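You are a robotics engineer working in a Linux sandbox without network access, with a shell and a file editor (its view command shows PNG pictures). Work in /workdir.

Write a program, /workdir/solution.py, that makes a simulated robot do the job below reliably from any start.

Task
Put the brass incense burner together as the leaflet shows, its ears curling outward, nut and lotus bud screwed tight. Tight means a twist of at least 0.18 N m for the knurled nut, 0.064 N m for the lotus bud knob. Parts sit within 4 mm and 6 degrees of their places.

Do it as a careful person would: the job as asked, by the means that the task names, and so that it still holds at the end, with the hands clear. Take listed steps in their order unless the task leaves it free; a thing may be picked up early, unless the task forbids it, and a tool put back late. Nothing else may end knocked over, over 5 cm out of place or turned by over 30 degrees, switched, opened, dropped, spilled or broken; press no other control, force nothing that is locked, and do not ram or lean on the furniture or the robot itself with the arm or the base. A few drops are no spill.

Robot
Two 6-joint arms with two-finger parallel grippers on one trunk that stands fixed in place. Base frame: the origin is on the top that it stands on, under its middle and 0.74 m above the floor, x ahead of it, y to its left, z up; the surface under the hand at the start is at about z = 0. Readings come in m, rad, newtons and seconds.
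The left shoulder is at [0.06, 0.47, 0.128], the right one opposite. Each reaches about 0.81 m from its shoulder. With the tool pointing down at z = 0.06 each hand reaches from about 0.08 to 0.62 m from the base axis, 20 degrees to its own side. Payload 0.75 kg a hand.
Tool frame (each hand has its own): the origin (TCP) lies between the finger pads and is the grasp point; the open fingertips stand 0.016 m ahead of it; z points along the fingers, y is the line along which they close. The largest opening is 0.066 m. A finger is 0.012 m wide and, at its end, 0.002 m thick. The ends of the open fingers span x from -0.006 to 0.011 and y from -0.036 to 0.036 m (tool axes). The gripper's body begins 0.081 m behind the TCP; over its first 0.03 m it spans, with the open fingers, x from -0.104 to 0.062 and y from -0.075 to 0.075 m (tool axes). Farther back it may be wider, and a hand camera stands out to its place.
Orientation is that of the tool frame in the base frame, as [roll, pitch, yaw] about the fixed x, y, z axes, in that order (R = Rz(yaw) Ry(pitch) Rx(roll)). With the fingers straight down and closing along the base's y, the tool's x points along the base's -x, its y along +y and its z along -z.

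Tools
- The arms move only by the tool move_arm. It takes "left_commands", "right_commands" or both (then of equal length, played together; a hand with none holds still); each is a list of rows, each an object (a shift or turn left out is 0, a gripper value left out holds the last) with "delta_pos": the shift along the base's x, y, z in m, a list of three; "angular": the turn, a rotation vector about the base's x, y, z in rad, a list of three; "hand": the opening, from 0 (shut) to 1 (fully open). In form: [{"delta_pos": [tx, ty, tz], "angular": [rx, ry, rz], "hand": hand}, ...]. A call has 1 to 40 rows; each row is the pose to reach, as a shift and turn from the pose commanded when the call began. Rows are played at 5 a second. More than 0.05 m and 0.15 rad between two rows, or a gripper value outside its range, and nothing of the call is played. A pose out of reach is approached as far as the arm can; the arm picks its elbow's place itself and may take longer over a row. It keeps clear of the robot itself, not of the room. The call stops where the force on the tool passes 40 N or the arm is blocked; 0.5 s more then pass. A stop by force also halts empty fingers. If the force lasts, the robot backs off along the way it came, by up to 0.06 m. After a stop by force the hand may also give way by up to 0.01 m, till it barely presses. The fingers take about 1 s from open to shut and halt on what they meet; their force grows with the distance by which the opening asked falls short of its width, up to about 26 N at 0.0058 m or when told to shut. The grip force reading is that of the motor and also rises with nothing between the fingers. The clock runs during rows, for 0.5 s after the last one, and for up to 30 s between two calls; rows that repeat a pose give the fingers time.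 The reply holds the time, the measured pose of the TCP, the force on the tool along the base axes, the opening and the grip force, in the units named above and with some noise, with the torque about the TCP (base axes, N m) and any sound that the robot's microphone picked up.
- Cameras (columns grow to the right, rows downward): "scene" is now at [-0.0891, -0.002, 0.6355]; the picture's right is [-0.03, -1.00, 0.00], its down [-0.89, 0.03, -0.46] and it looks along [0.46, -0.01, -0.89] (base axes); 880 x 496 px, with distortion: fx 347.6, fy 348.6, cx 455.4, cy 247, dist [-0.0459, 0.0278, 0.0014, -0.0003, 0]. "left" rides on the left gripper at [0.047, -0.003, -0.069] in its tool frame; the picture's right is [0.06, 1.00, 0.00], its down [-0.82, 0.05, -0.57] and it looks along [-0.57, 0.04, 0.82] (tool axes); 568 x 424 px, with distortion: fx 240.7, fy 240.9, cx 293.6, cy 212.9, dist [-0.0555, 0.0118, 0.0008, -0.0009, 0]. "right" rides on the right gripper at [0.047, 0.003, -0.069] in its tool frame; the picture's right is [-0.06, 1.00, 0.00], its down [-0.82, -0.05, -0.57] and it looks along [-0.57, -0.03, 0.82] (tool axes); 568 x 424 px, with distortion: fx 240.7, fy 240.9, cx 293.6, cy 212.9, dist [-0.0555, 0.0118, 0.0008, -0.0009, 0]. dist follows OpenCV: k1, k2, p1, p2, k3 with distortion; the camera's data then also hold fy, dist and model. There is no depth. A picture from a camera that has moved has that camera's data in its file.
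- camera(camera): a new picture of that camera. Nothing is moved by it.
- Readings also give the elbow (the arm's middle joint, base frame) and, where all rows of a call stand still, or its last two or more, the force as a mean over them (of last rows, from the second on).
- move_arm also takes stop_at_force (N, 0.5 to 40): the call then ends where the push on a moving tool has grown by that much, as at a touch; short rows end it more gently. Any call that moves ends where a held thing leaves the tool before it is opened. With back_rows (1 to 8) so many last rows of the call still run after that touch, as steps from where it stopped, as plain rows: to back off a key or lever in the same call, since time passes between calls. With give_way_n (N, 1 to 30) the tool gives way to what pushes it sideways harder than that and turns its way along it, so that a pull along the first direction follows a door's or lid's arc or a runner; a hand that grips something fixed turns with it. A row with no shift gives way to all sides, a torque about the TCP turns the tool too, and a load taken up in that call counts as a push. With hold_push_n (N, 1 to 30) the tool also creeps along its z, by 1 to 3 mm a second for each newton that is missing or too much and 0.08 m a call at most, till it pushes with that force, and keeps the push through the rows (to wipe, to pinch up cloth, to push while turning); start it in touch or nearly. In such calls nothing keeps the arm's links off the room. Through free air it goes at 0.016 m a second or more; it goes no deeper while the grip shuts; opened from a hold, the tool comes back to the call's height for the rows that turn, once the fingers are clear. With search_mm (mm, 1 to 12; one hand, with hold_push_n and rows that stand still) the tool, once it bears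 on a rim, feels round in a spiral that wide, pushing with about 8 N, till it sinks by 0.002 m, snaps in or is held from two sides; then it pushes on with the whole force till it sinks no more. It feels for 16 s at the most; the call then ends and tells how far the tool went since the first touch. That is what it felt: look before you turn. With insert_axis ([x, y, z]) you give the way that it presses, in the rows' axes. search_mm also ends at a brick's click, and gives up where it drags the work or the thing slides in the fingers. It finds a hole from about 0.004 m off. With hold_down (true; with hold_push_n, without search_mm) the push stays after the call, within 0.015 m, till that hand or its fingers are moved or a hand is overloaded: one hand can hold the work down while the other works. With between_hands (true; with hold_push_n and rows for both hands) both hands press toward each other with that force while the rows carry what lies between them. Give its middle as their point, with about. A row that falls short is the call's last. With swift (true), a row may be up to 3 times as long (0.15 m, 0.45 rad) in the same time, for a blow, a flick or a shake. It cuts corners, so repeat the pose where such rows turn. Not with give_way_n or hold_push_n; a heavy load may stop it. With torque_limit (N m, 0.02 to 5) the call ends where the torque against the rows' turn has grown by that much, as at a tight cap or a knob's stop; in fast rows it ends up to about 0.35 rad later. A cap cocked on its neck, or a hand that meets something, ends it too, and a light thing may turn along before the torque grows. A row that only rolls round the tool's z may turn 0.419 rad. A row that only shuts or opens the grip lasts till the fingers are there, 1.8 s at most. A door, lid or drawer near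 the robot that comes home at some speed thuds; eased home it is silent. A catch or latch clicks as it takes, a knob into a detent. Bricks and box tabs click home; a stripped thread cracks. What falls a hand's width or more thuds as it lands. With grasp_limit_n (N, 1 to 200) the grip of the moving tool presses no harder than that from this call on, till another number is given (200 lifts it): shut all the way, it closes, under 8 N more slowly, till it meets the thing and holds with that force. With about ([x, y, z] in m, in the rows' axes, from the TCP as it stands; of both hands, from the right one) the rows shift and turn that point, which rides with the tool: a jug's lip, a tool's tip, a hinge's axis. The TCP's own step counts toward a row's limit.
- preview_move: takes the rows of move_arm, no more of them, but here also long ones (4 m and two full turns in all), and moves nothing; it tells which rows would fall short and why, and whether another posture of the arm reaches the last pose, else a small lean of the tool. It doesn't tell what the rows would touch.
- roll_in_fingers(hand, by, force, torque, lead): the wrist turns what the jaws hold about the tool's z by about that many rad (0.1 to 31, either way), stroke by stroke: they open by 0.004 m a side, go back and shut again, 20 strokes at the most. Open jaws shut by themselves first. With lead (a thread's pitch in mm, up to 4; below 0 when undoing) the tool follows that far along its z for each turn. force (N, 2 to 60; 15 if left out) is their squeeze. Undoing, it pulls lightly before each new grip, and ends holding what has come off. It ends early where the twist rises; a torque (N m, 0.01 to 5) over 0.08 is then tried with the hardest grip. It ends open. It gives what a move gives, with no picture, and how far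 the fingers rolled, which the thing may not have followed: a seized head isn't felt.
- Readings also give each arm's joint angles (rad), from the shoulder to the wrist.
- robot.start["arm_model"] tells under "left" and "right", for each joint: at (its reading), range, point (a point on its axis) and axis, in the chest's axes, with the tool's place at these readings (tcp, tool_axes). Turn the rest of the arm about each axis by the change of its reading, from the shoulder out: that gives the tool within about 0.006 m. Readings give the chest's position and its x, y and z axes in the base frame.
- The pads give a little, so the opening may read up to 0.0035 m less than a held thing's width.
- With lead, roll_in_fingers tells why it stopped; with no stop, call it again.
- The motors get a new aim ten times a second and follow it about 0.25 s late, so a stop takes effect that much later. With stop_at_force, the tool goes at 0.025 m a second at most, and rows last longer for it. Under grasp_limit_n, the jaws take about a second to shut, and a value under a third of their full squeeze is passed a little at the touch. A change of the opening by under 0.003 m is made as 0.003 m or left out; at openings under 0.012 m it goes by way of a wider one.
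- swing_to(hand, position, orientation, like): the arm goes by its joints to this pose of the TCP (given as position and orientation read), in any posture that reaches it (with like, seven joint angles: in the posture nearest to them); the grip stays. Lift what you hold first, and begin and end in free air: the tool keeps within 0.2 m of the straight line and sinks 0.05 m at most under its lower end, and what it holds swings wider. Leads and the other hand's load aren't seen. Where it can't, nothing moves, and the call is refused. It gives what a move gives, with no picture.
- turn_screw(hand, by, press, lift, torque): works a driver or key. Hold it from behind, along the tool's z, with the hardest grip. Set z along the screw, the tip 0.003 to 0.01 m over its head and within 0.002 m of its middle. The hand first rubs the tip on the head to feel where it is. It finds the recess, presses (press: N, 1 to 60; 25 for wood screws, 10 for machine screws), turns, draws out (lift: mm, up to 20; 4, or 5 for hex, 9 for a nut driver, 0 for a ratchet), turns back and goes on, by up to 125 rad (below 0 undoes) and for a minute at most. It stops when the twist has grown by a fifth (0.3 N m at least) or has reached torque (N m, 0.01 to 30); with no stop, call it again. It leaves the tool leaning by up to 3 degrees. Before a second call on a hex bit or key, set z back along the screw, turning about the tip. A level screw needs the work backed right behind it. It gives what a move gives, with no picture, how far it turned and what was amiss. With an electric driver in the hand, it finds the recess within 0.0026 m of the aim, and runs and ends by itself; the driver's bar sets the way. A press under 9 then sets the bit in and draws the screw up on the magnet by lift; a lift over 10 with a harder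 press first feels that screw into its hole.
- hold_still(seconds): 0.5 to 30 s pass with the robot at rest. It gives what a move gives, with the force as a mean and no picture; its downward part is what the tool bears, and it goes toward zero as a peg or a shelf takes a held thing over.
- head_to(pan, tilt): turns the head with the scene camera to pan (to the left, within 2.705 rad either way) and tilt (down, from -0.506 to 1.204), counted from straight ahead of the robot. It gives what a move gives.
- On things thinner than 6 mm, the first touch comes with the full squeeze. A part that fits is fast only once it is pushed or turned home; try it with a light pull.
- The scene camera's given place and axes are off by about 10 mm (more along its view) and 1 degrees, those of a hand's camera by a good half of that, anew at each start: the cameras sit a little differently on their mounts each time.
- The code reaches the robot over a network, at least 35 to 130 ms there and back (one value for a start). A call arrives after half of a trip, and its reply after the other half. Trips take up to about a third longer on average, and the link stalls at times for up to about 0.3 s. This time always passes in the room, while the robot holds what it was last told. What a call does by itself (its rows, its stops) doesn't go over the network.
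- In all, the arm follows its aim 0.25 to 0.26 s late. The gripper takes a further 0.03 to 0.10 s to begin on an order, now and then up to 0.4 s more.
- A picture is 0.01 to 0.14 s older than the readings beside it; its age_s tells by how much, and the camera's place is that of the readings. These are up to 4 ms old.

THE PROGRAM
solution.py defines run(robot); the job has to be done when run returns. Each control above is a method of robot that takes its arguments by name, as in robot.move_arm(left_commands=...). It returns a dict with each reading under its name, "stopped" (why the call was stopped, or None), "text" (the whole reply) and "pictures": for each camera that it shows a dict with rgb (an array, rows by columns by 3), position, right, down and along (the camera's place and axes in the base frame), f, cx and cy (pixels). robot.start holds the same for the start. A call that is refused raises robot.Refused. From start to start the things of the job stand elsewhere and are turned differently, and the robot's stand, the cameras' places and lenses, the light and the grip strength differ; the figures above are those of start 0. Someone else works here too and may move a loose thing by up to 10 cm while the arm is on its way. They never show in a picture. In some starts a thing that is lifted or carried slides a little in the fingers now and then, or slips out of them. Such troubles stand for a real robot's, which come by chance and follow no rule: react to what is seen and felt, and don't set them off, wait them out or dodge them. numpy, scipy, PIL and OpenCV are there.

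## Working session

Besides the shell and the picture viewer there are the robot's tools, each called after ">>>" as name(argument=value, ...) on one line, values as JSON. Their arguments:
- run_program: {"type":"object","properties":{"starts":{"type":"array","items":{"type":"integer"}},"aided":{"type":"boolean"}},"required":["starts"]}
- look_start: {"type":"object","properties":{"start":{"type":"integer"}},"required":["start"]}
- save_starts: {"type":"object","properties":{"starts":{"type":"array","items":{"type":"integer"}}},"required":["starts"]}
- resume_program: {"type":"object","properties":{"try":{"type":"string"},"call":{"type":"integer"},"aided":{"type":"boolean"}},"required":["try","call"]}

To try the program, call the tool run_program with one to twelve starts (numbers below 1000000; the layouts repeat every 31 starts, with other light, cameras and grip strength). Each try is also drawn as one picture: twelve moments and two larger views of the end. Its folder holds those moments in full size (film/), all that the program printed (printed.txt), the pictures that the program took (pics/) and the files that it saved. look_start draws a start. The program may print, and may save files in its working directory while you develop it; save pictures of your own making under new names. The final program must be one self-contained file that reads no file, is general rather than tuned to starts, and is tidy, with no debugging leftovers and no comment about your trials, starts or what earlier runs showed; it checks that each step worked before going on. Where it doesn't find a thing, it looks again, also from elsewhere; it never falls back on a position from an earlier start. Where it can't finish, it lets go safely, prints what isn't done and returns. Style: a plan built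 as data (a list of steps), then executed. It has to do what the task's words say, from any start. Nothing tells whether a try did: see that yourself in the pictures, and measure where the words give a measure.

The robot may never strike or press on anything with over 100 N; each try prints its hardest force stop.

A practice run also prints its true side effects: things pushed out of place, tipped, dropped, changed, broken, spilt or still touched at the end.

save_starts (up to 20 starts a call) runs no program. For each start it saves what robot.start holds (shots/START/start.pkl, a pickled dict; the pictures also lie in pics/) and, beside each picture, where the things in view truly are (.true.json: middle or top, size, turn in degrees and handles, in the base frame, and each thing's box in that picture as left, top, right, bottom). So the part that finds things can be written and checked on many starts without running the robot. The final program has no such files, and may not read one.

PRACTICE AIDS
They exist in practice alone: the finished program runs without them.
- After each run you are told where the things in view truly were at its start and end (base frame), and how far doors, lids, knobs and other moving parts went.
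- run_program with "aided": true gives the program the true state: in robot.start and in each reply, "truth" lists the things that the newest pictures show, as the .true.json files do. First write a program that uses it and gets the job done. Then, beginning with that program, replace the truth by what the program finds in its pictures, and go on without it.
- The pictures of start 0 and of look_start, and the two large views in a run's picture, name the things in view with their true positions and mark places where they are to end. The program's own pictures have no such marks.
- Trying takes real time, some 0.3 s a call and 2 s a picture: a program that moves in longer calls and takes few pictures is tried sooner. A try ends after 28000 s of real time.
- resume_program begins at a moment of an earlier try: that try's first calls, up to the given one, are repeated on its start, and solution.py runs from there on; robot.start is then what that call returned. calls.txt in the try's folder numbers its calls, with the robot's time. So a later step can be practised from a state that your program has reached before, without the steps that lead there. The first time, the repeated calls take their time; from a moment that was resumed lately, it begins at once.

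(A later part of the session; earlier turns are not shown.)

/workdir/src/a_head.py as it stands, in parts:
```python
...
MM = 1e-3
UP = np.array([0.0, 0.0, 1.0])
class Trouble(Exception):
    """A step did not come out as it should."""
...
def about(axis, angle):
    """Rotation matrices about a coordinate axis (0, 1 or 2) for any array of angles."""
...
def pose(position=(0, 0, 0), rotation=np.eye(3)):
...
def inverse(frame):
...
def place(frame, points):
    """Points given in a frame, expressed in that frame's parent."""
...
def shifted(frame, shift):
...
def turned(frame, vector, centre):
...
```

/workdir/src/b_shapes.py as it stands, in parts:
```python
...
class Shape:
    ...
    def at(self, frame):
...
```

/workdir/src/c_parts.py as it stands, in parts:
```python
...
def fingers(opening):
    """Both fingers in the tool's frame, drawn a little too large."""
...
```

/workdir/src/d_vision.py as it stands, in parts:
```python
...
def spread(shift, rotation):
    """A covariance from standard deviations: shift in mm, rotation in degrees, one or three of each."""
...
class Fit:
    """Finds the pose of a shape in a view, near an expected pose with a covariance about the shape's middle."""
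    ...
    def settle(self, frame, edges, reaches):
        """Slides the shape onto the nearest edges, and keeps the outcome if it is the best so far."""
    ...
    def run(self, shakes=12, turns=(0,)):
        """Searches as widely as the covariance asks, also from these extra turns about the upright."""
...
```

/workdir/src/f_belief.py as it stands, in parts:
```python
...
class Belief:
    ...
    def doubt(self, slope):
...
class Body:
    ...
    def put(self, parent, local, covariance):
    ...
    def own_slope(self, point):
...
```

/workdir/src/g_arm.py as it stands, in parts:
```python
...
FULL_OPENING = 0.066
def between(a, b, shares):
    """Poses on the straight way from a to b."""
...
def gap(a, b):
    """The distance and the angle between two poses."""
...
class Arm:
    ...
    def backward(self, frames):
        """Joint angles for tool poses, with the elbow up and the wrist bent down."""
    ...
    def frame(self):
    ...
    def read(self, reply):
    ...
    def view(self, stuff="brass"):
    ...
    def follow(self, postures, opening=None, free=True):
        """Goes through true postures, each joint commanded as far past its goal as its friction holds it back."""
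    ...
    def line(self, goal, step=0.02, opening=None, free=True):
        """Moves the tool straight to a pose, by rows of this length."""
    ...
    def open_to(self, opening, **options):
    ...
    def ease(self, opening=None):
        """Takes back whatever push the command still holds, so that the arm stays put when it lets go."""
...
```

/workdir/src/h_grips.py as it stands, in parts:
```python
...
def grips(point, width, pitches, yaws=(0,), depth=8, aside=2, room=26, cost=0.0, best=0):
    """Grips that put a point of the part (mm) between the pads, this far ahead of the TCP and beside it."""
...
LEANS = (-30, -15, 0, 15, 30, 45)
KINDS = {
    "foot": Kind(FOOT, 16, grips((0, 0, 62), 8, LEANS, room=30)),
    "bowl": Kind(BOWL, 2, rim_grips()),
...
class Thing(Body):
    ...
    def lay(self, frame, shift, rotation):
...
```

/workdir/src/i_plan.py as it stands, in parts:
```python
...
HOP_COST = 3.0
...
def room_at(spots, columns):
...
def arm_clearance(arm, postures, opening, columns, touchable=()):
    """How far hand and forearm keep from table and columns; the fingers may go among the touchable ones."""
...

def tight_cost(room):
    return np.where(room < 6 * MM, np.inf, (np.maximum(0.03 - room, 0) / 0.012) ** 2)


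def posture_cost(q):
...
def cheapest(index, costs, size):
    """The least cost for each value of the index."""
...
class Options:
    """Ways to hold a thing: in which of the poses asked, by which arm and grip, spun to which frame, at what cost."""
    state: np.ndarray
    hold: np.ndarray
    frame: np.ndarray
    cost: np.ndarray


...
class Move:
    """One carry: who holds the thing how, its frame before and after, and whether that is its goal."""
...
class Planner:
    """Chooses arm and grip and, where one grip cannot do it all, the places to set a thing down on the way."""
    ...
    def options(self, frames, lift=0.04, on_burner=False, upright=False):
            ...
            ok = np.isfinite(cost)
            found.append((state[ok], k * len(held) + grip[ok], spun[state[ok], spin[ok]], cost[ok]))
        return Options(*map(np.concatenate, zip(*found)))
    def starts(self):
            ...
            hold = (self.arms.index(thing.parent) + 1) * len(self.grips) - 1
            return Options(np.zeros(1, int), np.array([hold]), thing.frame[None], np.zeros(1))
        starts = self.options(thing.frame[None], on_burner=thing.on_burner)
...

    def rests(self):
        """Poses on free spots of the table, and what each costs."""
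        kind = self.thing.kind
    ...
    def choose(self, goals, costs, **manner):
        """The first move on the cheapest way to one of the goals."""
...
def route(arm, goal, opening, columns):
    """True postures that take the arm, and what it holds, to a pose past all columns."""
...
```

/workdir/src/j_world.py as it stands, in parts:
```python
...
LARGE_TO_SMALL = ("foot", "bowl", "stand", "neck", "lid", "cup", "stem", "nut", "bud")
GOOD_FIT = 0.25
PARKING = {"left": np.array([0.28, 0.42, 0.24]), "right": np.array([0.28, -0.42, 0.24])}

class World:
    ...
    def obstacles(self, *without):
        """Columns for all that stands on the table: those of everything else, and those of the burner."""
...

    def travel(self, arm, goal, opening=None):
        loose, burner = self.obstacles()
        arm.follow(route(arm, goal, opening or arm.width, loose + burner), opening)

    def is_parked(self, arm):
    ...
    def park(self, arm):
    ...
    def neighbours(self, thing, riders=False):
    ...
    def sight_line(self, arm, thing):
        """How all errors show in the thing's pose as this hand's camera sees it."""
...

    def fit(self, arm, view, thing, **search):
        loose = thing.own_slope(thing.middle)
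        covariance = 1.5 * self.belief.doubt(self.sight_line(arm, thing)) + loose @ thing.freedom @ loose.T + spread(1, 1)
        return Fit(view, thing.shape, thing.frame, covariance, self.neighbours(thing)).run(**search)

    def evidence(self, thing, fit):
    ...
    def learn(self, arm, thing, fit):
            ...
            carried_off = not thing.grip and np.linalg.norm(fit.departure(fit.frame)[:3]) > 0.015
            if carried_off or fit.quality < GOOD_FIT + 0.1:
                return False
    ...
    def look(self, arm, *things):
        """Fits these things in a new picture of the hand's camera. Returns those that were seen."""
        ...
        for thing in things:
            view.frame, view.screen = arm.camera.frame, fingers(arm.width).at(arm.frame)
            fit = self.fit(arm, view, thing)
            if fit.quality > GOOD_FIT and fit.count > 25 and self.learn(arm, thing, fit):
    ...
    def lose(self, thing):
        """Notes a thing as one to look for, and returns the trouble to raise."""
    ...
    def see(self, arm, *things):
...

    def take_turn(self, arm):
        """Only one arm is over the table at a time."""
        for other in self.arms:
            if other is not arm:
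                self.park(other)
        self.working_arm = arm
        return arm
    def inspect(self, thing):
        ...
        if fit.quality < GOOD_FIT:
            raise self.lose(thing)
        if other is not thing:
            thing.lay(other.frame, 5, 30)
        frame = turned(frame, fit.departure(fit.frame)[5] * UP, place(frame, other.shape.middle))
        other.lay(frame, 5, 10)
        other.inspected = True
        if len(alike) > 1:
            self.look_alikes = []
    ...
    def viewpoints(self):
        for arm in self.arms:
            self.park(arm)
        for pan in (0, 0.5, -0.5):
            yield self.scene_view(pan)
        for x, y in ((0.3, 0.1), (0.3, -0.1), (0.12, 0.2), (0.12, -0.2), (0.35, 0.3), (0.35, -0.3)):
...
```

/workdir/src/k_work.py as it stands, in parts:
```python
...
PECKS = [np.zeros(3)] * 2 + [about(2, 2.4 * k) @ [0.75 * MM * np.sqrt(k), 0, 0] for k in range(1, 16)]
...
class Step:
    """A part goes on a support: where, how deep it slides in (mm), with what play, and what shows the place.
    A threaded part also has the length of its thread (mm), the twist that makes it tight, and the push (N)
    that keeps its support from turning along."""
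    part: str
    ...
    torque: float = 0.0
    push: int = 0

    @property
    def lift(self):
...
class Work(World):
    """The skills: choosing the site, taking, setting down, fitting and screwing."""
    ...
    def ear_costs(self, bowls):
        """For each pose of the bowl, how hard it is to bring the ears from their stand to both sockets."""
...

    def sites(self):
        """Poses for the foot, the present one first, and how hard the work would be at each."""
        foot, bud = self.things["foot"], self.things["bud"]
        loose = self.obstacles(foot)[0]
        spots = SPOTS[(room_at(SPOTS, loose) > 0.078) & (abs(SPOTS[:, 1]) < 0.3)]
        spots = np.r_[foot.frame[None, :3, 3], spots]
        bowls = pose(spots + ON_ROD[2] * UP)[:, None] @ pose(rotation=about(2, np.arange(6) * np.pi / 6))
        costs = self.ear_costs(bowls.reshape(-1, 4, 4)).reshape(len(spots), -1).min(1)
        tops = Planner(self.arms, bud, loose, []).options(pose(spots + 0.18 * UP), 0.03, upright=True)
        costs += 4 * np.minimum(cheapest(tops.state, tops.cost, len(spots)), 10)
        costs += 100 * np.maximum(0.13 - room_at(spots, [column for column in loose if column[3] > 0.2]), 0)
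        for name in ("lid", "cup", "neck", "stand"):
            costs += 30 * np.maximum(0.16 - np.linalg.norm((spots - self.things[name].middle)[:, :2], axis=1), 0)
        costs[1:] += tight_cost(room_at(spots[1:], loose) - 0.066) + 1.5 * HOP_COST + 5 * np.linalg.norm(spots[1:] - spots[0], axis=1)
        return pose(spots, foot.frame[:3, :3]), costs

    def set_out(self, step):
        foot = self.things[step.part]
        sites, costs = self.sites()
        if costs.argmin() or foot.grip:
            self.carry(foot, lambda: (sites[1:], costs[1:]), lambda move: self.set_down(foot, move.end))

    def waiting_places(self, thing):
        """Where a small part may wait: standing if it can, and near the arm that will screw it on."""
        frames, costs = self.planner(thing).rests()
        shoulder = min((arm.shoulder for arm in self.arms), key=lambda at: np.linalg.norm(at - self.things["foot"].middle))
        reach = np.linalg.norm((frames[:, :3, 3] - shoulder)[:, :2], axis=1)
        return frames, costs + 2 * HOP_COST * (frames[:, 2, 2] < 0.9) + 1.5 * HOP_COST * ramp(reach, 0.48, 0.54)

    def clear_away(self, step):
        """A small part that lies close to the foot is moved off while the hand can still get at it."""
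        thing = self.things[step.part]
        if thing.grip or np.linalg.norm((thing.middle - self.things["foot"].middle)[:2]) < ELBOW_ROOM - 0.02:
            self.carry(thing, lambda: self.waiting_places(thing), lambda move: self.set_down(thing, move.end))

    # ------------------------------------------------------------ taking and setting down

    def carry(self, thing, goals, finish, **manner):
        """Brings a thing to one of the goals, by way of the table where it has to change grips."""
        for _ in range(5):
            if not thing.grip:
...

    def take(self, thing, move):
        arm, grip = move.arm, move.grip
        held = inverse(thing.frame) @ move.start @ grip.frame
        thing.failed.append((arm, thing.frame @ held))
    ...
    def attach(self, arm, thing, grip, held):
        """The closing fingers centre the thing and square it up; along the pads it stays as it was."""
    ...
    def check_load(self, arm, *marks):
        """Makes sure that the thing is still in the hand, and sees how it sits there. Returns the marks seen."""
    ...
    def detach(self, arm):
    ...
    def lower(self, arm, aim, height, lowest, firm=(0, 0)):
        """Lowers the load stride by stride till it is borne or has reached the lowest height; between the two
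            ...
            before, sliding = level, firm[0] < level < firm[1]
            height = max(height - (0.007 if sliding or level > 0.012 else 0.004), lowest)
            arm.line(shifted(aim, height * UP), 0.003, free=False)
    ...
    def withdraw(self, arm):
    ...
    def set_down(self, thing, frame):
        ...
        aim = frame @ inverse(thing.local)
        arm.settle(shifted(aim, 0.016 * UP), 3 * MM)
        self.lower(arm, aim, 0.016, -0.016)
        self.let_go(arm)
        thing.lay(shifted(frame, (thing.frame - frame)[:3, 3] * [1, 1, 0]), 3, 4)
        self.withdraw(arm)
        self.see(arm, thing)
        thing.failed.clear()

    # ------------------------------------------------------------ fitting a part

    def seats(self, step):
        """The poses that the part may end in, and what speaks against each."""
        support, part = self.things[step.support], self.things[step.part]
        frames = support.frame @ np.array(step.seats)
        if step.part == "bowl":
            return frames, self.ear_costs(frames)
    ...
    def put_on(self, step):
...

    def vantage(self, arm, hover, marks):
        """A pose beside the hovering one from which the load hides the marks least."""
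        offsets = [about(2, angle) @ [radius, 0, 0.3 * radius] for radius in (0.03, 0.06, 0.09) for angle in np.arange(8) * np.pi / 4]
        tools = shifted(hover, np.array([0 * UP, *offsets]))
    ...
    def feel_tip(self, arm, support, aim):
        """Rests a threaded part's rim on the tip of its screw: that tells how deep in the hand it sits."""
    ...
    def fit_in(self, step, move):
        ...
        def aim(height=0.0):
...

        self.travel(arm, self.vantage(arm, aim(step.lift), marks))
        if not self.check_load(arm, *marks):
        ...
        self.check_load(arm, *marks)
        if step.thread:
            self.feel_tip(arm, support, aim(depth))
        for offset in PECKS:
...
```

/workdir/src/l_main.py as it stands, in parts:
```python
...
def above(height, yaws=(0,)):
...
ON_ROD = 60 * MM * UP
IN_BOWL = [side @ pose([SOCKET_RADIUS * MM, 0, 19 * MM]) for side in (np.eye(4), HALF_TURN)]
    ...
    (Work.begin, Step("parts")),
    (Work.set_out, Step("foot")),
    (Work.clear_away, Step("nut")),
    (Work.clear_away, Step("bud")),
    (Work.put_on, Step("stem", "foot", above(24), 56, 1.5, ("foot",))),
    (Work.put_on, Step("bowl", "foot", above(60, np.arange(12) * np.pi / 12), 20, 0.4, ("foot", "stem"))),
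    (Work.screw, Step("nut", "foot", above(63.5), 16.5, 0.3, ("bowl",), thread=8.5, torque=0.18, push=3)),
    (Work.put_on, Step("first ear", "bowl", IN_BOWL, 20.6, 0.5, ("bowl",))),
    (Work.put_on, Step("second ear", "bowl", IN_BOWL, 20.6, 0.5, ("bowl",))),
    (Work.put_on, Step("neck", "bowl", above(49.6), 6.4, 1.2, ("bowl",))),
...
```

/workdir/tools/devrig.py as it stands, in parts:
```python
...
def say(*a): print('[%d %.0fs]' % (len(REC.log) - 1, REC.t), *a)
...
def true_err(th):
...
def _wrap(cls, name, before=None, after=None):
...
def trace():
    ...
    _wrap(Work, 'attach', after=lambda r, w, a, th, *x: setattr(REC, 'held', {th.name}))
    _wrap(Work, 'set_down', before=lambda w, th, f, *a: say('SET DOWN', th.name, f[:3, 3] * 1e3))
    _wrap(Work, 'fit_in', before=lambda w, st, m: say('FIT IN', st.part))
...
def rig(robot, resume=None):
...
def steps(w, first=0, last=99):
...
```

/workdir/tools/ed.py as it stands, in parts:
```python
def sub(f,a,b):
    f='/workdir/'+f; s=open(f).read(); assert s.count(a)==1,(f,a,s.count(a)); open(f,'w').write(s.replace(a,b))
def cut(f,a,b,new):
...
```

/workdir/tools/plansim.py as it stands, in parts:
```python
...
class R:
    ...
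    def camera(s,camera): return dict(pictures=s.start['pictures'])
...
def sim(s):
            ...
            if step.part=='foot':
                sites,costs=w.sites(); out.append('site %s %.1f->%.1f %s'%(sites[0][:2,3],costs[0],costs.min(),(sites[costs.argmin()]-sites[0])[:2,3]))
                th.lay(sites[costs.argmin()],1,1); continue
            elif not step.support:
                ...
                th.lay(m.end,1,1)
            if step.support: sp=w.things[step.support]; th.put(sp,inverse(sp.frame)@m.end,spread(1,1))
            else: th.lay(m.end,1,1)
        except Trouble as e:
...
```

```bash
cd /workdir/tools; python - <<'E'
from ed import *
# --- planner: spins in options, slide
sub(P,'''    """Ways to hold a thing: in which of the poses asked, by which arm and grip, spun to which frame, at what cost."""
    state: np.ndarray
    hold: np.ndarray
''','''    """Ways to hold a thing: in which of the poses asked, by which arm and grip, spun to which frame, at what cost."""
    state: np.ndarray
    hold: np.ndarray
    spin: np.ndarray
''')
sub(P,"found.append((state[ok], k * len(held) + grip[ok], spun[state[ok], spin[ok]], cost[ok]))","found.append((state[ok], k * len(held) + grip[ok], spin[ok], spun[state[ok], spin[ok]], cost[ok]))")
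sub(P,"return Options(np.zeros(1, int), np.array([hold]), thing.frame[None], np.zeros(1))","return Options(*np.array([[0], [hold], [0]]), thing.frame[None], np.zeros(1))")
sub(P,'''    def rests(self):
''','''    def slide(self, goal):
        """The best way to hold the thing while it is drawn straight over the table to a goal."""
        start, spins = self.thing.frame, self.thing.kind.spins
        ways = self.options(between(start, goal, np.linspace(0, 1, 6)), lift=0)
        costs = np.full((6, len(self.holds), len(spins)), np.inf)
        costs[ways.state, ways.hold, ways.spin] = ways.cost
        hold, spin = np.unravel_index(costs.max(0).argmin(), costs.shape[1:])
        return Move(*self.holds[hold], start @ spins[spin], goal @ spins[spin], True, costs[:, hold, spin].max())

    def rests(self):
''')
sub(P,'''def tight_cost(room):''','''def arm_columns(arm):
    """Columns that cover a hand and its forearm where they are."""
    links = arm.links(arm.posture)
    hand = place(links[5], np.array([(0, 0, -10), (0, 0, -95), (-75, 0, -100), (45, 0, -85), (0, 0, -170)]) * MM)
    points = np.r_[hand, place(links[3], np.outer([0, -0.1, -0.2], UP))]
    radii = [0.04, 0.08, 0.045, 0.03, 0.06, 0.04, 0.04, 0.04]
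    return [(x, y, radius, z + radius) for (x, y, z), radius in zip(points, radii)]


def tight_cost(room):''')
sub(H,'grips((0, 0, 62), 8, LEANS, room=30)','grips((0, 0, 40), 8, LEANS, room=30)')
# --- world
sub(J,'''    def travel(self, arm, goal, opening=None):
        loose, burner = self.obstacles()
        arm.follow(route(arm, goal, opening or arm.width, loose + burner), opening)
''','''    def other(self, arm):
        return self.arms[arm is self.arms[0]]

    def in_way_of(self, arm):
        loose, burner = self.obstacles()
        return loose + burner + ([] if self.is_parked(self.other(arm)) else arm_columns(self.other(arm)))

    def travel(self, arm, goal, opening=None):
        arm.follow(route(arm, goal, opening or arm.width, self.in_way_of(arm)), opening)
''')
sub(J,'''        """Only one arm is over the table at a time."""
        for other in self.arms:
            if other is not arm:
                self.park(other)
''','''        """Only one arm works over the table at a time."""
        self.park(self.other(arm))
''')
sub(J,'''    def fit(self, arm, view, thing, **search):
        loose = thing.own_slope(thing.middle)
        covariance = 1.5 * self.belief.doubt(self.sight_line(arm, thing)) + loose @ thing.freedom @ loose.T + spread(1, 1)
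        return Fit(view, thing.shape, thing.frame, covariance, self.neighbours(thing)).run(**search)
''','''    def fit(self, arm, view, thing):
        """Fits a thing where it is expected; one that is held and fits badly may have swung round between the pads."""
        loose, others = thing.own_slope(thing.middle), self.neighbours(thing)
        covariance = 1.5 * self.belief.doubt(self.sight_line(arm, thing)) + loose @ thing.freedom @ loose.T + spread(1, 1)
        fit = Fit(view, thing.shape, thing.frame, covariance, others).run()
        if thing.grip and fit.quality < SURE_FIT:
            swings = [turned(thing.local, [0, angle, 0], 7 * MM * UP) for angle in np.radians([-40, -26, -13, 13, 26, 40])]
            swung = max((Fit(view, thing.shape, thing.ground @ local, covariance, others).run(4) for local in swings),
                        key=lambda other: other.merit)
            if swung.quality > max(SURE_FIT, fit.quality + 0.12):
                thing.put(thing.parent, inverse(thing.ground) @ swung.expected, thing.freedom)
                return swung
        return fit
''')
sub(J,"GOOD_FIT = 0.25\n","GOOD_FIT, SURE_FIT = 0.25, 0.35\n")
sub(J,"fit.quality < GOOD_FIT + 0.1:","fit.quality < SURE_FIT:")
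sub(J,'''            view.frame, view.screen = arm.camera.frame, fingers(arm.width).at(arm.frame)
''','''            left, right = (fingers(hand.width).at(hand.frame) for hand in self.arms)
            view.frame, view.screen = arm.camera.frame, left + right
''')
sub(J,'''        loose, burner = self.obstacles()
        costs = []
''','''        loose, burner = self.obstacles()
        costs = []
''')
sub(J,'''    def take_turn(self, arm):''','''    def post_watcher(self, worker, frame):
        """Brings the free hand to where its camera sees a place from the side, across the frame's x. Returns its arm."""
        arm = self.other(worker)
        yaw, distance, slant, askance = (grid.ravel() for grid in np.meshgrid(
            np.arange(24) * np.pi / 12, (0.19, 0.22, 0.25, 0.28), (0.45, 0.6), (-0.4, 0, 0.4)))
        sights = (about(2, yaw) @ about(1, slant))[:, :, 0]
        axes = about(2, yaw + askance) @ about(1, np.pi / 2 + slant + 0.65)
        tools = pose(frame[:3, 3] - sights * distance[:, None] - axes @ arm.mount[:3, 3], axes)
        postures = arm.backward(tools)
        costs = (posture_cost(postures) + tight_cost(arm_clearance(arm, postures, FULL_OPENING, self.in_way_of(arm)) - 0.02)
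                 + 8 * (sights @ frame[:3, 0]) ** 2 + 25 * distance + slant + abs(askance))
        if arm.load or not np.isfinite(costs).any():
            return None
        self.travel(arm, tools[costs.argmin()], FULL_OPENING)
        return arm

    def take_turn(self, arm):''')
# --- work
cut(K,'    def sites(self):','    def waiting_places','''    def sites(self):
        """Poses that the foot can be slid to, the present one first, and how hard the work would be at each."""
        foot, bud = self.things["foot"], self.things["bud"]
        loose, here = self.obstacles(foot)[0], foot.frame[:3, 3]
        rays = here + about(2, np.arange(24) * np.pi / 12)[:, None, :, 0] * np.arange(0.02, 0.31, 0.02)[:, None]
        room = np.minimum.accumulate(room_at(rays.reshape(-1, 3), loose).reshape(24, -1), 1) - 0.06
        spots = np.r_[here[None], rays[room > 0.012]]
        bowls = pose(spots + ON_ROD)[:, None] @ pose(rotation=about(2, np.arange(6) * np.pi / 6))
        costs = self.ear_costs(bowls.reshape(-1, 4, 4)).reshape(len(spots), -1).min(1)
        tops = Planner(self.arms, bud, loose, []).options(pose(spots + 0.18 * UP), 0.03, upright=True)
        costs += 4 * np.minimum(cheapest(tops.state, tops.cost, len(spots)), 10)
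        costs += 100 * np.maximum(0.13 - room_at(spots, [column for column in loose if column[3] > 0.2]), 0)
        for name in ("lid", "cup", "neck", "stand"):
            costs += 30 * np.maximum(0.16 - np.linalg.norm((spots - self.things[name].middle)[:, :2], axis=1), 0)
        costs[1:] += tight_cost(room[room > 0.012]) + HOP_COST + 10 * np.linalg.norm(spots[1:] - here, axis=1)
        return pose(spots, foot.frame[:3, :3]), costs

    def set_out(self, _):
        """Slides the foot, which is too heavy to lift, to where the hands can do all the work."""
        foot = self.things["foot"]
        for _ in range(3):
            sites, costs = self.sites()
            planner, better = self.planner(foot), np.argsort(costs)[:min((costs < costs[0]).sum(), 20)]
            moves = [(planner.slide(sites[k]), costs[k]) for k in better]
            move, cost = min(moves, key=lambda pair: pair[0].cost + pair[1], default=(None, np.inf))
            if move is None or move.cost + cost > costs[0]:
                return
            if any(arm.load for arm in self.arms):
                self.empty_hands()
            else:
                self.slide(foot, move)

    def slide(self, thing, move):
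        arm, shift = move.arm, (move.end - move.start)[:3, 3]
        self.close_on(thing, move)
        start = arm.frame
        try:
            arm.line(shifted(start, shift), 0.008, free=False)
        finally:
            thing.lay(shifted(thing.frame, (arm.frame - start)[:3, 3] * [1, 1, 0]), 3, 10)
        arm.ease()
        arm.open_to(move.grip.opening)
        arm.line(shifted(arm.frame, 0.06 * UP), 0.01, free=False)
        self.see(arm, thing)

''')
sub(K,'''    def take(self, thing, move):
        arm, grip = move.arm, move.grip
''','''    def close_on(self, thing, move):
        """Grips a thing where it is. Returns the tool's pose in the thing's frame."""
        arm, grip = move.arm, move.grip
''')
sub(K,'''            raise self.lose(thing)
        self.attach(arm, thing, grip, held)
''','''            raise self.lose(thing)
        return held

    def take(self, thing, move):
        arm = move.arm
        self.attach(arm, thing, move.grip, self.close_on(thing, move))
''')
sub(K,"height = max(height - (0.007 if sliding or level > 0.012 else 0.004), lowest)","height = max(height - (0.007 if sliding else 0.0035), lowest)")
sub(K,'''        arm.settle(shifted(aim, 0.016 * UP), 3 * MM)
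        self.lower(arm, aim, 0.016, -0.016)''','''        arm.settle(shifted(aim, 0.012 * UP), 3 * MM)
        self.lower(arm, aim, 0.012, -0.016)''')
sub(K,'''        thing.failed.clear()
''','''        thing.failed.clear()

    def empty_hands(self):
        for arm in self.arms:
            if arm.load:
                planner = self.planner(arm.load)
                self.take_turn(arm)
                self.set_down(arm.load, planner.choose(*planner.rests()).end)
''')
sub(K,'''        for arm in self.arms:
            if arm.load:
                self.set_down(arm.load, self.planner(arm.load).choose(*self.planner(arm.load).rests()).end)
            self.park(arm)''','''        self.empty_hands()
        for arm in self.arms:
            self.park(arm)''')
sub(K,'''    def vantage(self, arm, hover, marks):''','''    def put_on_bare_foot(self, step):
        """The foot can be slid only while it is bare, so this is the last time to see to its place."""
        if not self.things[step.part].seated:
            self.set_out(step)
        self.put_on(step)

    def vantage(self, arm, hover, marks):''')
sub(K,"[radius, 0, 0.3 * radius] for radius","[radius, 0, 0.3 * radius + 0.006] for radius")
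sub(K,"    push: int = 0\n","    push: int = 0\n    watched: bool = False\n")
sub(K,'''    that keeps its support from turning along."""''','''    that keeps its support from turning along. A flat part, which its own hand sees edge on, is watched by the other."""''')
cut(K,'        self.travel(arm, self.vantage(arm, aim(step.lift), marks))','        if step.thread:\n            self.detach(arm)','''        def check():
            """Looks at part and place. Returns how far the part's lower end is from its seat, and how far to the side."""
            self.check_load(arm, *marks)
            if watcher:
                self.look(watcher, *marks, thing)
            away = (thing.frame - support.frame @ seat)[:3, 3]
            return away[2], np.linalg.norm(away[:2])

        self.travel(arm, self.vantage(arm, aim(step.lift), marks))
        if not self.check_load(arm, *marks):
            raise self.lose(support.root)
        over = aim(depth + 0.015)
        arm.line(shifted(over, max((arm.frame - over)[2, 3], 0) * UP))
        arm.settle(over, 2 * MM)
        watcher = step.watched and self.post_watcher(arm, shifted(support.frame @ seat, depth * UP))
        check()
        if step.thread:
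            self.feel_tip(arm, support, aim(depth))
        for offset in PECKS:
            arm.settle(shifted(aim(depth + 0.005), offset), 0.7 * MM)
            check()
            target = shifted(aim(), offset)
            if gap(arm.frame, shifted(target, (depth + 0.005) * UP))[0] > 1.5 * MM:
                arm.settle(shifted(target, (depth + 0.005) * UP), 0.7 * MM)
            height = self.lower(arm, target, depth + 0.005, (step.thread - 6) * MM, (home, depth - 0.004))
            if height < home and (not watcher or max(check()) < home):
                break
            arm.line(shifted(arm.frame, (depth + 0.005 - height) * UP), 0.005, free=False)
        else:
            raise Trouble(f"the {thing.name} does not go in")
''')
sub(K,'''        self.withdraw(arm)
        self.look(arm, *marks, thing)
''','''        self.withdraw(arm)
        self.look(watcher or arm, *marks, thing)
        self.take_turn(arm)
''')
sub(L,'''    (Work.set_out, Step("foot")),
    (Work.clear_away, Step("nut")),
    (Work.clear_away, Step("bud")),
    (Work.put_on, Step("stem", "foot", above(24), 56, 1.5, ("foot",))),
''','''    (Work.set_out, Step("foot")),
    (Work.put_on_bare_foot, Step("stem", "foot", above(24), 56, 1.5, ("foot",))),
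    (Work.clear_away, Step("nut")),
    (Work.clear_away, Step("bud")),
''')
sub(L,'Step("first ear", "bowl", IN_BOWL, 20.6, 0.5, ("bowl",))','Step("first ear", "bowl", IN_BOWL, 20.6, 0.5, ("bowl",), watched=True)')
sub(L,'Step("second ear", "bowl", IN_BOWL, 20.6, 0.5, ("bowl",))','Step("second ear", "bowl", IN_BOWL, 20.6, 0.5, ("bowl",), watched=True)')
sub(DEV,"    _wrap(Work, 'set_down',","    _wrap(Work, 'slide', before=lambda w, th, m: say('SLIDE', m.arm.side, m.start[:2, 3] * 1e3, m.end[:2, 3] * 1e3, 'pitch %.0f' % np.degrees(np.arcsin(-(m.start @ m.grip.frame)[2, 0])), 'cost %.1f' % m.cost), after=lambda r, w, th, m: say('slid', th.middle * 1e3, true_err(th)))\n    _wrap(World, 'post_watcher', after=lambda r, w, a, f: say('WATCHER', r and (inverse(f) @ r.camera.frame)[:3, 3] * 1e3))\n    _wrap(Work, 'set_down',")
E
python - <<'E'
import re
s=open('/workdir/tools/plansim.py').read()
s=s.replace("""                sites,costs=w.sites(); out.append('site %s %.1f->%.1f %s'%(sites[0][:2,3],costs[0],costs.min(),(sites[costs.argmin()]-sites[0])[:2,3]))
                th.lay(sites[costs.argmin()],1,1); continue""","""                w.slide=lambda th,m:(out.append('slide %s(%.1f) %s'%(desc(m),m.cost,(m.end-m.start)[:2,3])),th.lay(m.end,1,1)); w.set_out(step); continue""")
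s=s.replace("""            if step.support: sp=w.things[step.support]; th.put(sp,inverse(sp.frame)@m.end,spread(1,1))
""","""            if step.watched:
                a=m.arm; keep=a.reading; a.reading=a.backward(shifted(m.end,.035*UP)@m.grip.frame); got=[]
                w.travel=lambda b,t,o:got.append(t@b.mount); f=shifted(m.end,.02*UP); w.post_watcher(a,f); a.reading=keep
                e=got and place(inverse(f),got[0][:3,3]); hops.append('W%.0f/%.0f'%(np.degrees(np.arctan2(abs(e[1]),e[0])),1e3*np.linalg.norm(e)) if got else 'NOWATCH')
            if step.support: sp=w.things[step.support]; th.put(sp,inverse(sp.frame)@m.end,spread(1,1))
""")
open('/workdir/tools/plansim.py','w').write(s)
E
export OMP_NUM_THREADS=1; (python plansim.py 'range(0,31,2)' > /tmp/a.txt 2>&1 & python plansim.py 'range(1,31,2)' > /tmp/b.txt 2>&1; wait); sort -n /tmp/a.txt /tmp/b.txt | cut -c1-260
```

```text
0 stem:r+0(0) bowl:l+0(6) nut:r-39(6),l+0 ear:l+15(3),W84/280 ear:l+0(7),W96/280 neck:r+0(0) cup:r+0(0) lid:l+15(0) bud:l-39(10),r+0 12s
1 stem:l+0(0) nut:*,l-39(3) bud:*,l-33(6) bowl:r+0(6) nut:l+0(0) ear:r+0(3),W95/280 ear:r+15(7),W85/280 neck:l+0(0) cup:l+0(0) lid:r+15(0) bud:l+0(0) 13s
2 slide l+0(0.0) [-0.02 -0.06] stem:l+0(0) bud:*,r-39(3) bowl:r+0(5) nut:l-39(9),r+0 ear:r+0(3),W91/280 ear:r+0(6),W89/280 neck:l+0(0) cup:l+0(0) lid:r+15(0) bud:l+0(0) 16s
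3 stem:r+0(0) nut:*,r+0(8),r-39 bowl:l+0(7) nut:r+0(0) ear:l+30(4),W84/250 ear:l+0(9),W141/280 neck:r+0(0) cup:r+0(0) lid:l+30(1) bud:r-39(7),r+0 16s
4 stem:r-15(0) bowl:l+0(6) nut:r+0(11),r-39,l+0 ear:l+15(3),W88/280 ear:l+0(8),W92/280 neck:r+0(0) cup:r+0(0) lid:l+15(0) bud:r-39(6),r+0 18s
5 stem:r-15(0) bowl:l+0(7) nut:r+0(11),r-39,r+0 ear:l+30(5),W79/250 ear:l+0(9),W86/280 neck:r+0(0) cup:r+0(0) lid:l+15(1) bud:l+45(13),r+50,r+0 24s
6 stem:r+0(0) bowl:l+0(7) nut:r-33(6),r+0 ear:l+30(5),W82/250 ear:l+0(9),W98/280 neck:r-15(1) cup:r+0(0) lid:l+30(1) bud:r-22(16),l+50,r+0 19s
7 stem:r+0(0) nut:*,r+0(8),r-39 bowl:l+0(8) nut:r+0(0) ear:l+30(5),W83/250 ear:l+0(9),W128/280 neck:r+0(0) cup:r+0(0) lid:l+30(1) bud:l-22(12),r+50,r+0 24s
8 slide r+30(0.5) [-0.06  0.23] stem:r-30(1) bowl:l+0(4) nut:r-22(12),r-39,l+0 ear:l+0(2),W112/280 ear:l+0(7),W83/280 neck:l+30(1) cup:r+30(1) lid:l+0(0) bud:r+0(11),r+50,l+0 20s
9 stem:l+0(0) bowl:r+0(6) nut:l+50(9),l+0 ear:r+15(4),W87/280 ear:r+0(6),W93/280 neck:l+0(0) cup:l+0(0) lid:r+15(1) bud:l+0(11),l+50,l+0 21s
10 stem:r+0(0) nut:*,r-33(5) bowl:l+0(7) nut:r+0(0) ear:l+30(4),W64/250 ear:l+0(9),W139/280 neck:r+0(0) cup:r+0(0) lid:l+15(0) bud:r+50(7),r+0 18s
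11 slide r+0(0.0) [-0.04 -0.04] stem:r+0(0) bowl:l+25(8) nut:r-39(9),r+0 ear:r-30(4),W125/250 ear:l-15(9),W101/250 neck:r+0(0) cup:r+0(0) lid:l+45(2) bud:r-39(6),r+0 16s
12 stem:l+0(0) bud:*,l+50(3) bowl:r+0(6) nut:l-33(11),l+0 ear:r+0(3),W88/280 ear:r+0(5),W92/280 neck:l+0(0) cup:l+0(0) lid:r+15(1) bud:l+0(0) 17s
13 stem:r+0(0) nut:*,r+44(5) bud:*,r+22(9) bowl:l+0(7) nut:r+0(0) ear:l+30(4),W79/250 ear:l+0(6),W86/280 neck:r+0(0) cup:r+0(2) lid:l+15(1) bud:r+0(12),r+50,r+0 27s
14 slide r+0(0.0) [ 0.04 -0.07] stem:l+0(0) bud:*,l+50(4) bowl:r+0(4) nut:l-22(17),l-39,l+0 ear:r+0(2),W93/280 ear:r+0(9),W117/280 neck:l+0(0) cup:l+0(0) lid:r+15(0) bud:r+0(0) 12s
15 stem:r+15(1) nut:*,r+45(15),r-39 bowl:l+0(4) nut:l+0(0) ear:l+0(2),W95/280 ear:l+0(9),W115/280 neck:l+30(1) cup:r-30(1) lid:l+0(0) bud:r-22(12),l+50,l+0 23s
16 stem:l+0(0) bud:*,l+0(8) bowl:r+0(7) nut:l-39(6),l+0 ear:r+30(5),W92/250 ear:r+0(7),W88/280 neck:l+0(0) cup:l-15(0) lid:l+15(0) bud:l-22(12),l+50,l+0 26s
17 stem:l-15(0) bowl:l+0(4) nut:r-39(6),l+0 ear:l+0(2),W93/280 ear:l+0(6),W117/280 neck:r+15(1) cup:r-30(1) lid:l+0(0) bud:l+50(7),l+0 10s
18 stem:l+0(0) bud:*,l+0(8) bowl:l+0(4) nut:r+45(13),l-39,l+0 ear:l+0(2),W86/280 ear:l+0(8),W109/280 neck:r-30(1) cup:r-30(1) lid:l+0(0) bud:l+0(12),r+50,l+0 26s
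19 stem:l+0(0) nut:*,r-33(4) bud:*,l+50(4) bowl:l+0(5) nut:l+0(0) ear:l+0(2),W89/280 ear:l+0(3),W91/280 neck:r+15(0) cup:r+15(0) lid:l+0(0) bud:l+0(0) 14s
20 slide r+0(0.0) [0.03 0.02] stem:r+0(0) bud:*,l+0(9) bowl:l+0(4) nut:r-22(12),r-39,r+0 ear:l+0(2),W68/280 ear:l+0(9),W142/280 neck:r+0(0) cup:r+0(0) lid:l+15(0) bud:l+0(11),l+50,l+0 26s
21 stem:r+15(0) bud:*,l+0(8) bowl:l+0(8) nut:l-39(6),l+0 ear:r+30(5),W78/250 ear:r+0(10),W87/280 neck:l+0(1) cup:l+0(0) lid:r+30(1) bud:l+0(11),l+50,l+0 28s
22 slide r+0(0.0) [-0.05  0.09] stem:r+0(0) bowl:l+0(5) nut:r+50(7),r+0 ear:l+0(3),W90/280 ear:l+0(6),W90/280 neck:r+0(0) cup:r+0(0) lid:r+15(0) bud:l+50(6),r+0 18s
23 slide l+0(0.0) [-0.08 -0.08] stem:l+0(0) bud:*,r+50(3) bowl:r+0(5) nut:l-39(6),r+0 ear:r+0(3),W90/280 ear:r+0(5),W91/280 neck:l+0(0) cup:l+0(0) lid:r-15(1) bud:l+0(0) 21s
24 stem:r+0(0) nut:*,l-33(6) bud:*,r-39(3) bowl:l+0(5) nut:l+0(0) ear:l+0(3),W97/280 ear:l+0(7),W98/280 neck:r+0(0) cup:r+0(0) lid:l+0(0) bud:l+0(0) 17s
25 stem:r+0(0) nut:*,r-33(3) bowl:l+0(6) nut:r+0(0) ear:l+15(3),W79/280 ear:l+0(9),W101/280 neck:r+0(0) cup:r+0(0) lid:l+15(0) bud:r+0(11),r+50,r+0 18s
26 stem:l+0(0) bud:*,l+0(8) bowl:r+0(7) nut:l+0(11),l-39,l+0 ear:r+30(4),W89/280 ear:r+0(9),W106/280 neck:l+0(0) cup:l+0(0) lid:r+15(1) bud:l+0(11),l+50,l+0 29s
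27 stem:r+0(0) bowl:l+0(7) nut:r-33(7),r+0 ear:l+30(4),W81/250 ear:l+0(9),W99/280 neck:r+0(0) cup:r+0(0) lid:l+15(1) bud:r-39(6),r+0 15s
28 slide r+0(0.0) [-0.08  0.02] stem:r+0(0) nut:*,r+22(11),r-39 bowl:l+0(6) nut:r+0(0) ear:l+15(4),W81/280 ear:l+0(6),W85/280 neck:r+0(0) cup:r+0(0) lid:l+15(0) bud:l-39(6),r+0 23s
29 stem:l+0(0) bowl:l+0(6) nut:r+0(11),r-39,l+0 ear:l+15(4),W91/280 ear:l+0(8),W89/280 neck:r+0(0) cup:r+0(0) lid:l+15(0) bud:l+50(6),r+0 19s
30 stem:l-15(4),r+0 bowl:r+0(5) nut:l-33(6),r+0 ear:r+0(2),W130/280 ear:r+0(9),W80/280 neck:l+45(3) cup:l+0(3),r+0 lid:r+0(0) bud:l+50(6),r+0 22s
```

```bash
cd /workdir; sed -i 's/self.in_way_of(arm)) - 0.02)/self.in_way_of(arm)) - 0.01)/' src/j_world.py; grep "== mark" runs/021_start6/printed.txt; cat tools/mk.sh; cat > /tmp/t4.py <<'E'
def run(robot):
    w = rig(robot, ('021_start6', 'put_on first ear'))
    for arm in w.arms: arm.read(robot.start)
    steps(w, 7, 9)
E
sh tools/mk.sh /tmp/t4.py
```

```text
[0 0s] == mark begin parts
[14 24s] == mark set_out foot
[14 24s] == mark clear_away nut
[14 24s] == mark clear_away bud
[14 24s] == mark put_on stem
[28 39s] == mark in stem
[51 66s] == mark put_on bowl
[64 90s] == mark in bowl
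[83 119s] == mark screw nut
[123 185s] == mark in nut
[192 302s] == mark tighten nut
[214 337s] == mark put_on first ear
[227 356s] == mark in first ear
[275 424s] == mark put_on second ear
[287 438s] == mark in second ear
[308 467s] == mark put_on neck
[321 485s] == mark in neck
[336 506s] == mark put_on cup
[348 517s] == mark in cup
[364 537s] == mark put_on lid
[377 553s] == mark in lid
[401 582s] == mark screw bud
[442 647s] == mark in bud
[520 777s] == mark tighten bud
#!/bin/sh
cd /workdir; cat src/[a-y]_*.py tools/devrig.py $1 > solution.py; python -m py_compile solution.py
```

>>> resume_program(try="021_start6", call=214, aided=true)

```text
start 6: the program ran to its end; ended at 542 s after 114 calls; force stops 0; side effects: burner ear0 is still touched; picture: runs/022_start6/film.png
truly, at the start (base frame, m): burner foot middle [0.184, -0.092, 0.04], turned -97.0 degrees; burner stem middle [0.319, -0.001, 0.018], turned -53.0 degrees; burner bowl middle [0.156, 0.183, 0.028], turned 1.0 degrees; burner ear middle [0.345, 0.338, 0.05], turned -57.0 degrees; burner ear middle [0.304, 0.405, 0.05], turned 123.0 degrees; burner neck middle [0.453, -0.315, 0.014], turned -162.0 degrees; copper ash cup middle [0.253, -0.248, 0.018], turned 34.0 degrees; burner lid middle [0.328, 0.152, 0.037], turned -44.0 degrees; knurled nut middle [0.288, -0.354, 0.013], turned -115.0 degrees; lotus bud knob middle [0.45, -0.118, 0.013], turned 58.0 degrees; leaflet middle [0.623, 0.002, 0.133], turned -99.0 degrees; ear stand middle [0.324, 0.372, 0.014], turned -57.0 degrees
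truly, at the end (base frame, m): burner foot middle [0.186, -0.094, 0.04], turned -99.0 degrees; burner bowl middle [0.186, -0.094, 0.088], turned -109.0 degrees; burner ear middle [0.186, -0.021, 0.253], turned 68.0 degrees; burner ear middle [0.158, -0.173, 0.122], turned -109.0 degrees; burner neck middle [0.453, -0.315, 0.014], turned -162.0 degrees; copper ash cup middle [0.253, -0.248, 0.018], turned 34.0 degrees; burner lid middle [0.328, 0.152, 0.037], turned -44.0 degrees; knurled nut middle [0.186, -0.094, 0.083], turned 94.0 degrees; lotus bud knob middle [0.45, -0.118, 0.013], turned 58.0 degrees; ear stand middle [0.172, -0.058, 0.212], turned 68.0 degrees
ests
    room = room_at(SPOTS, self.columns + self.burner) - np.linalg.norm(place(lies, kind.shape.corners)[..., :2], axis=2).max()
                                                                       ~~~~~^^^^^^^^^^^^^^^^^^^^^^^^^^
  File "solution.py", line 69, in place
    return points @ np.swapaxes(frame[..., :3, :3], -1, -2) + frame[..., None, :3, 3]
                                ~~~~~^^^^^^^^^^^^^
IndexError: too many indices for array: array is 1-dimensional, but 2 were indexed
```

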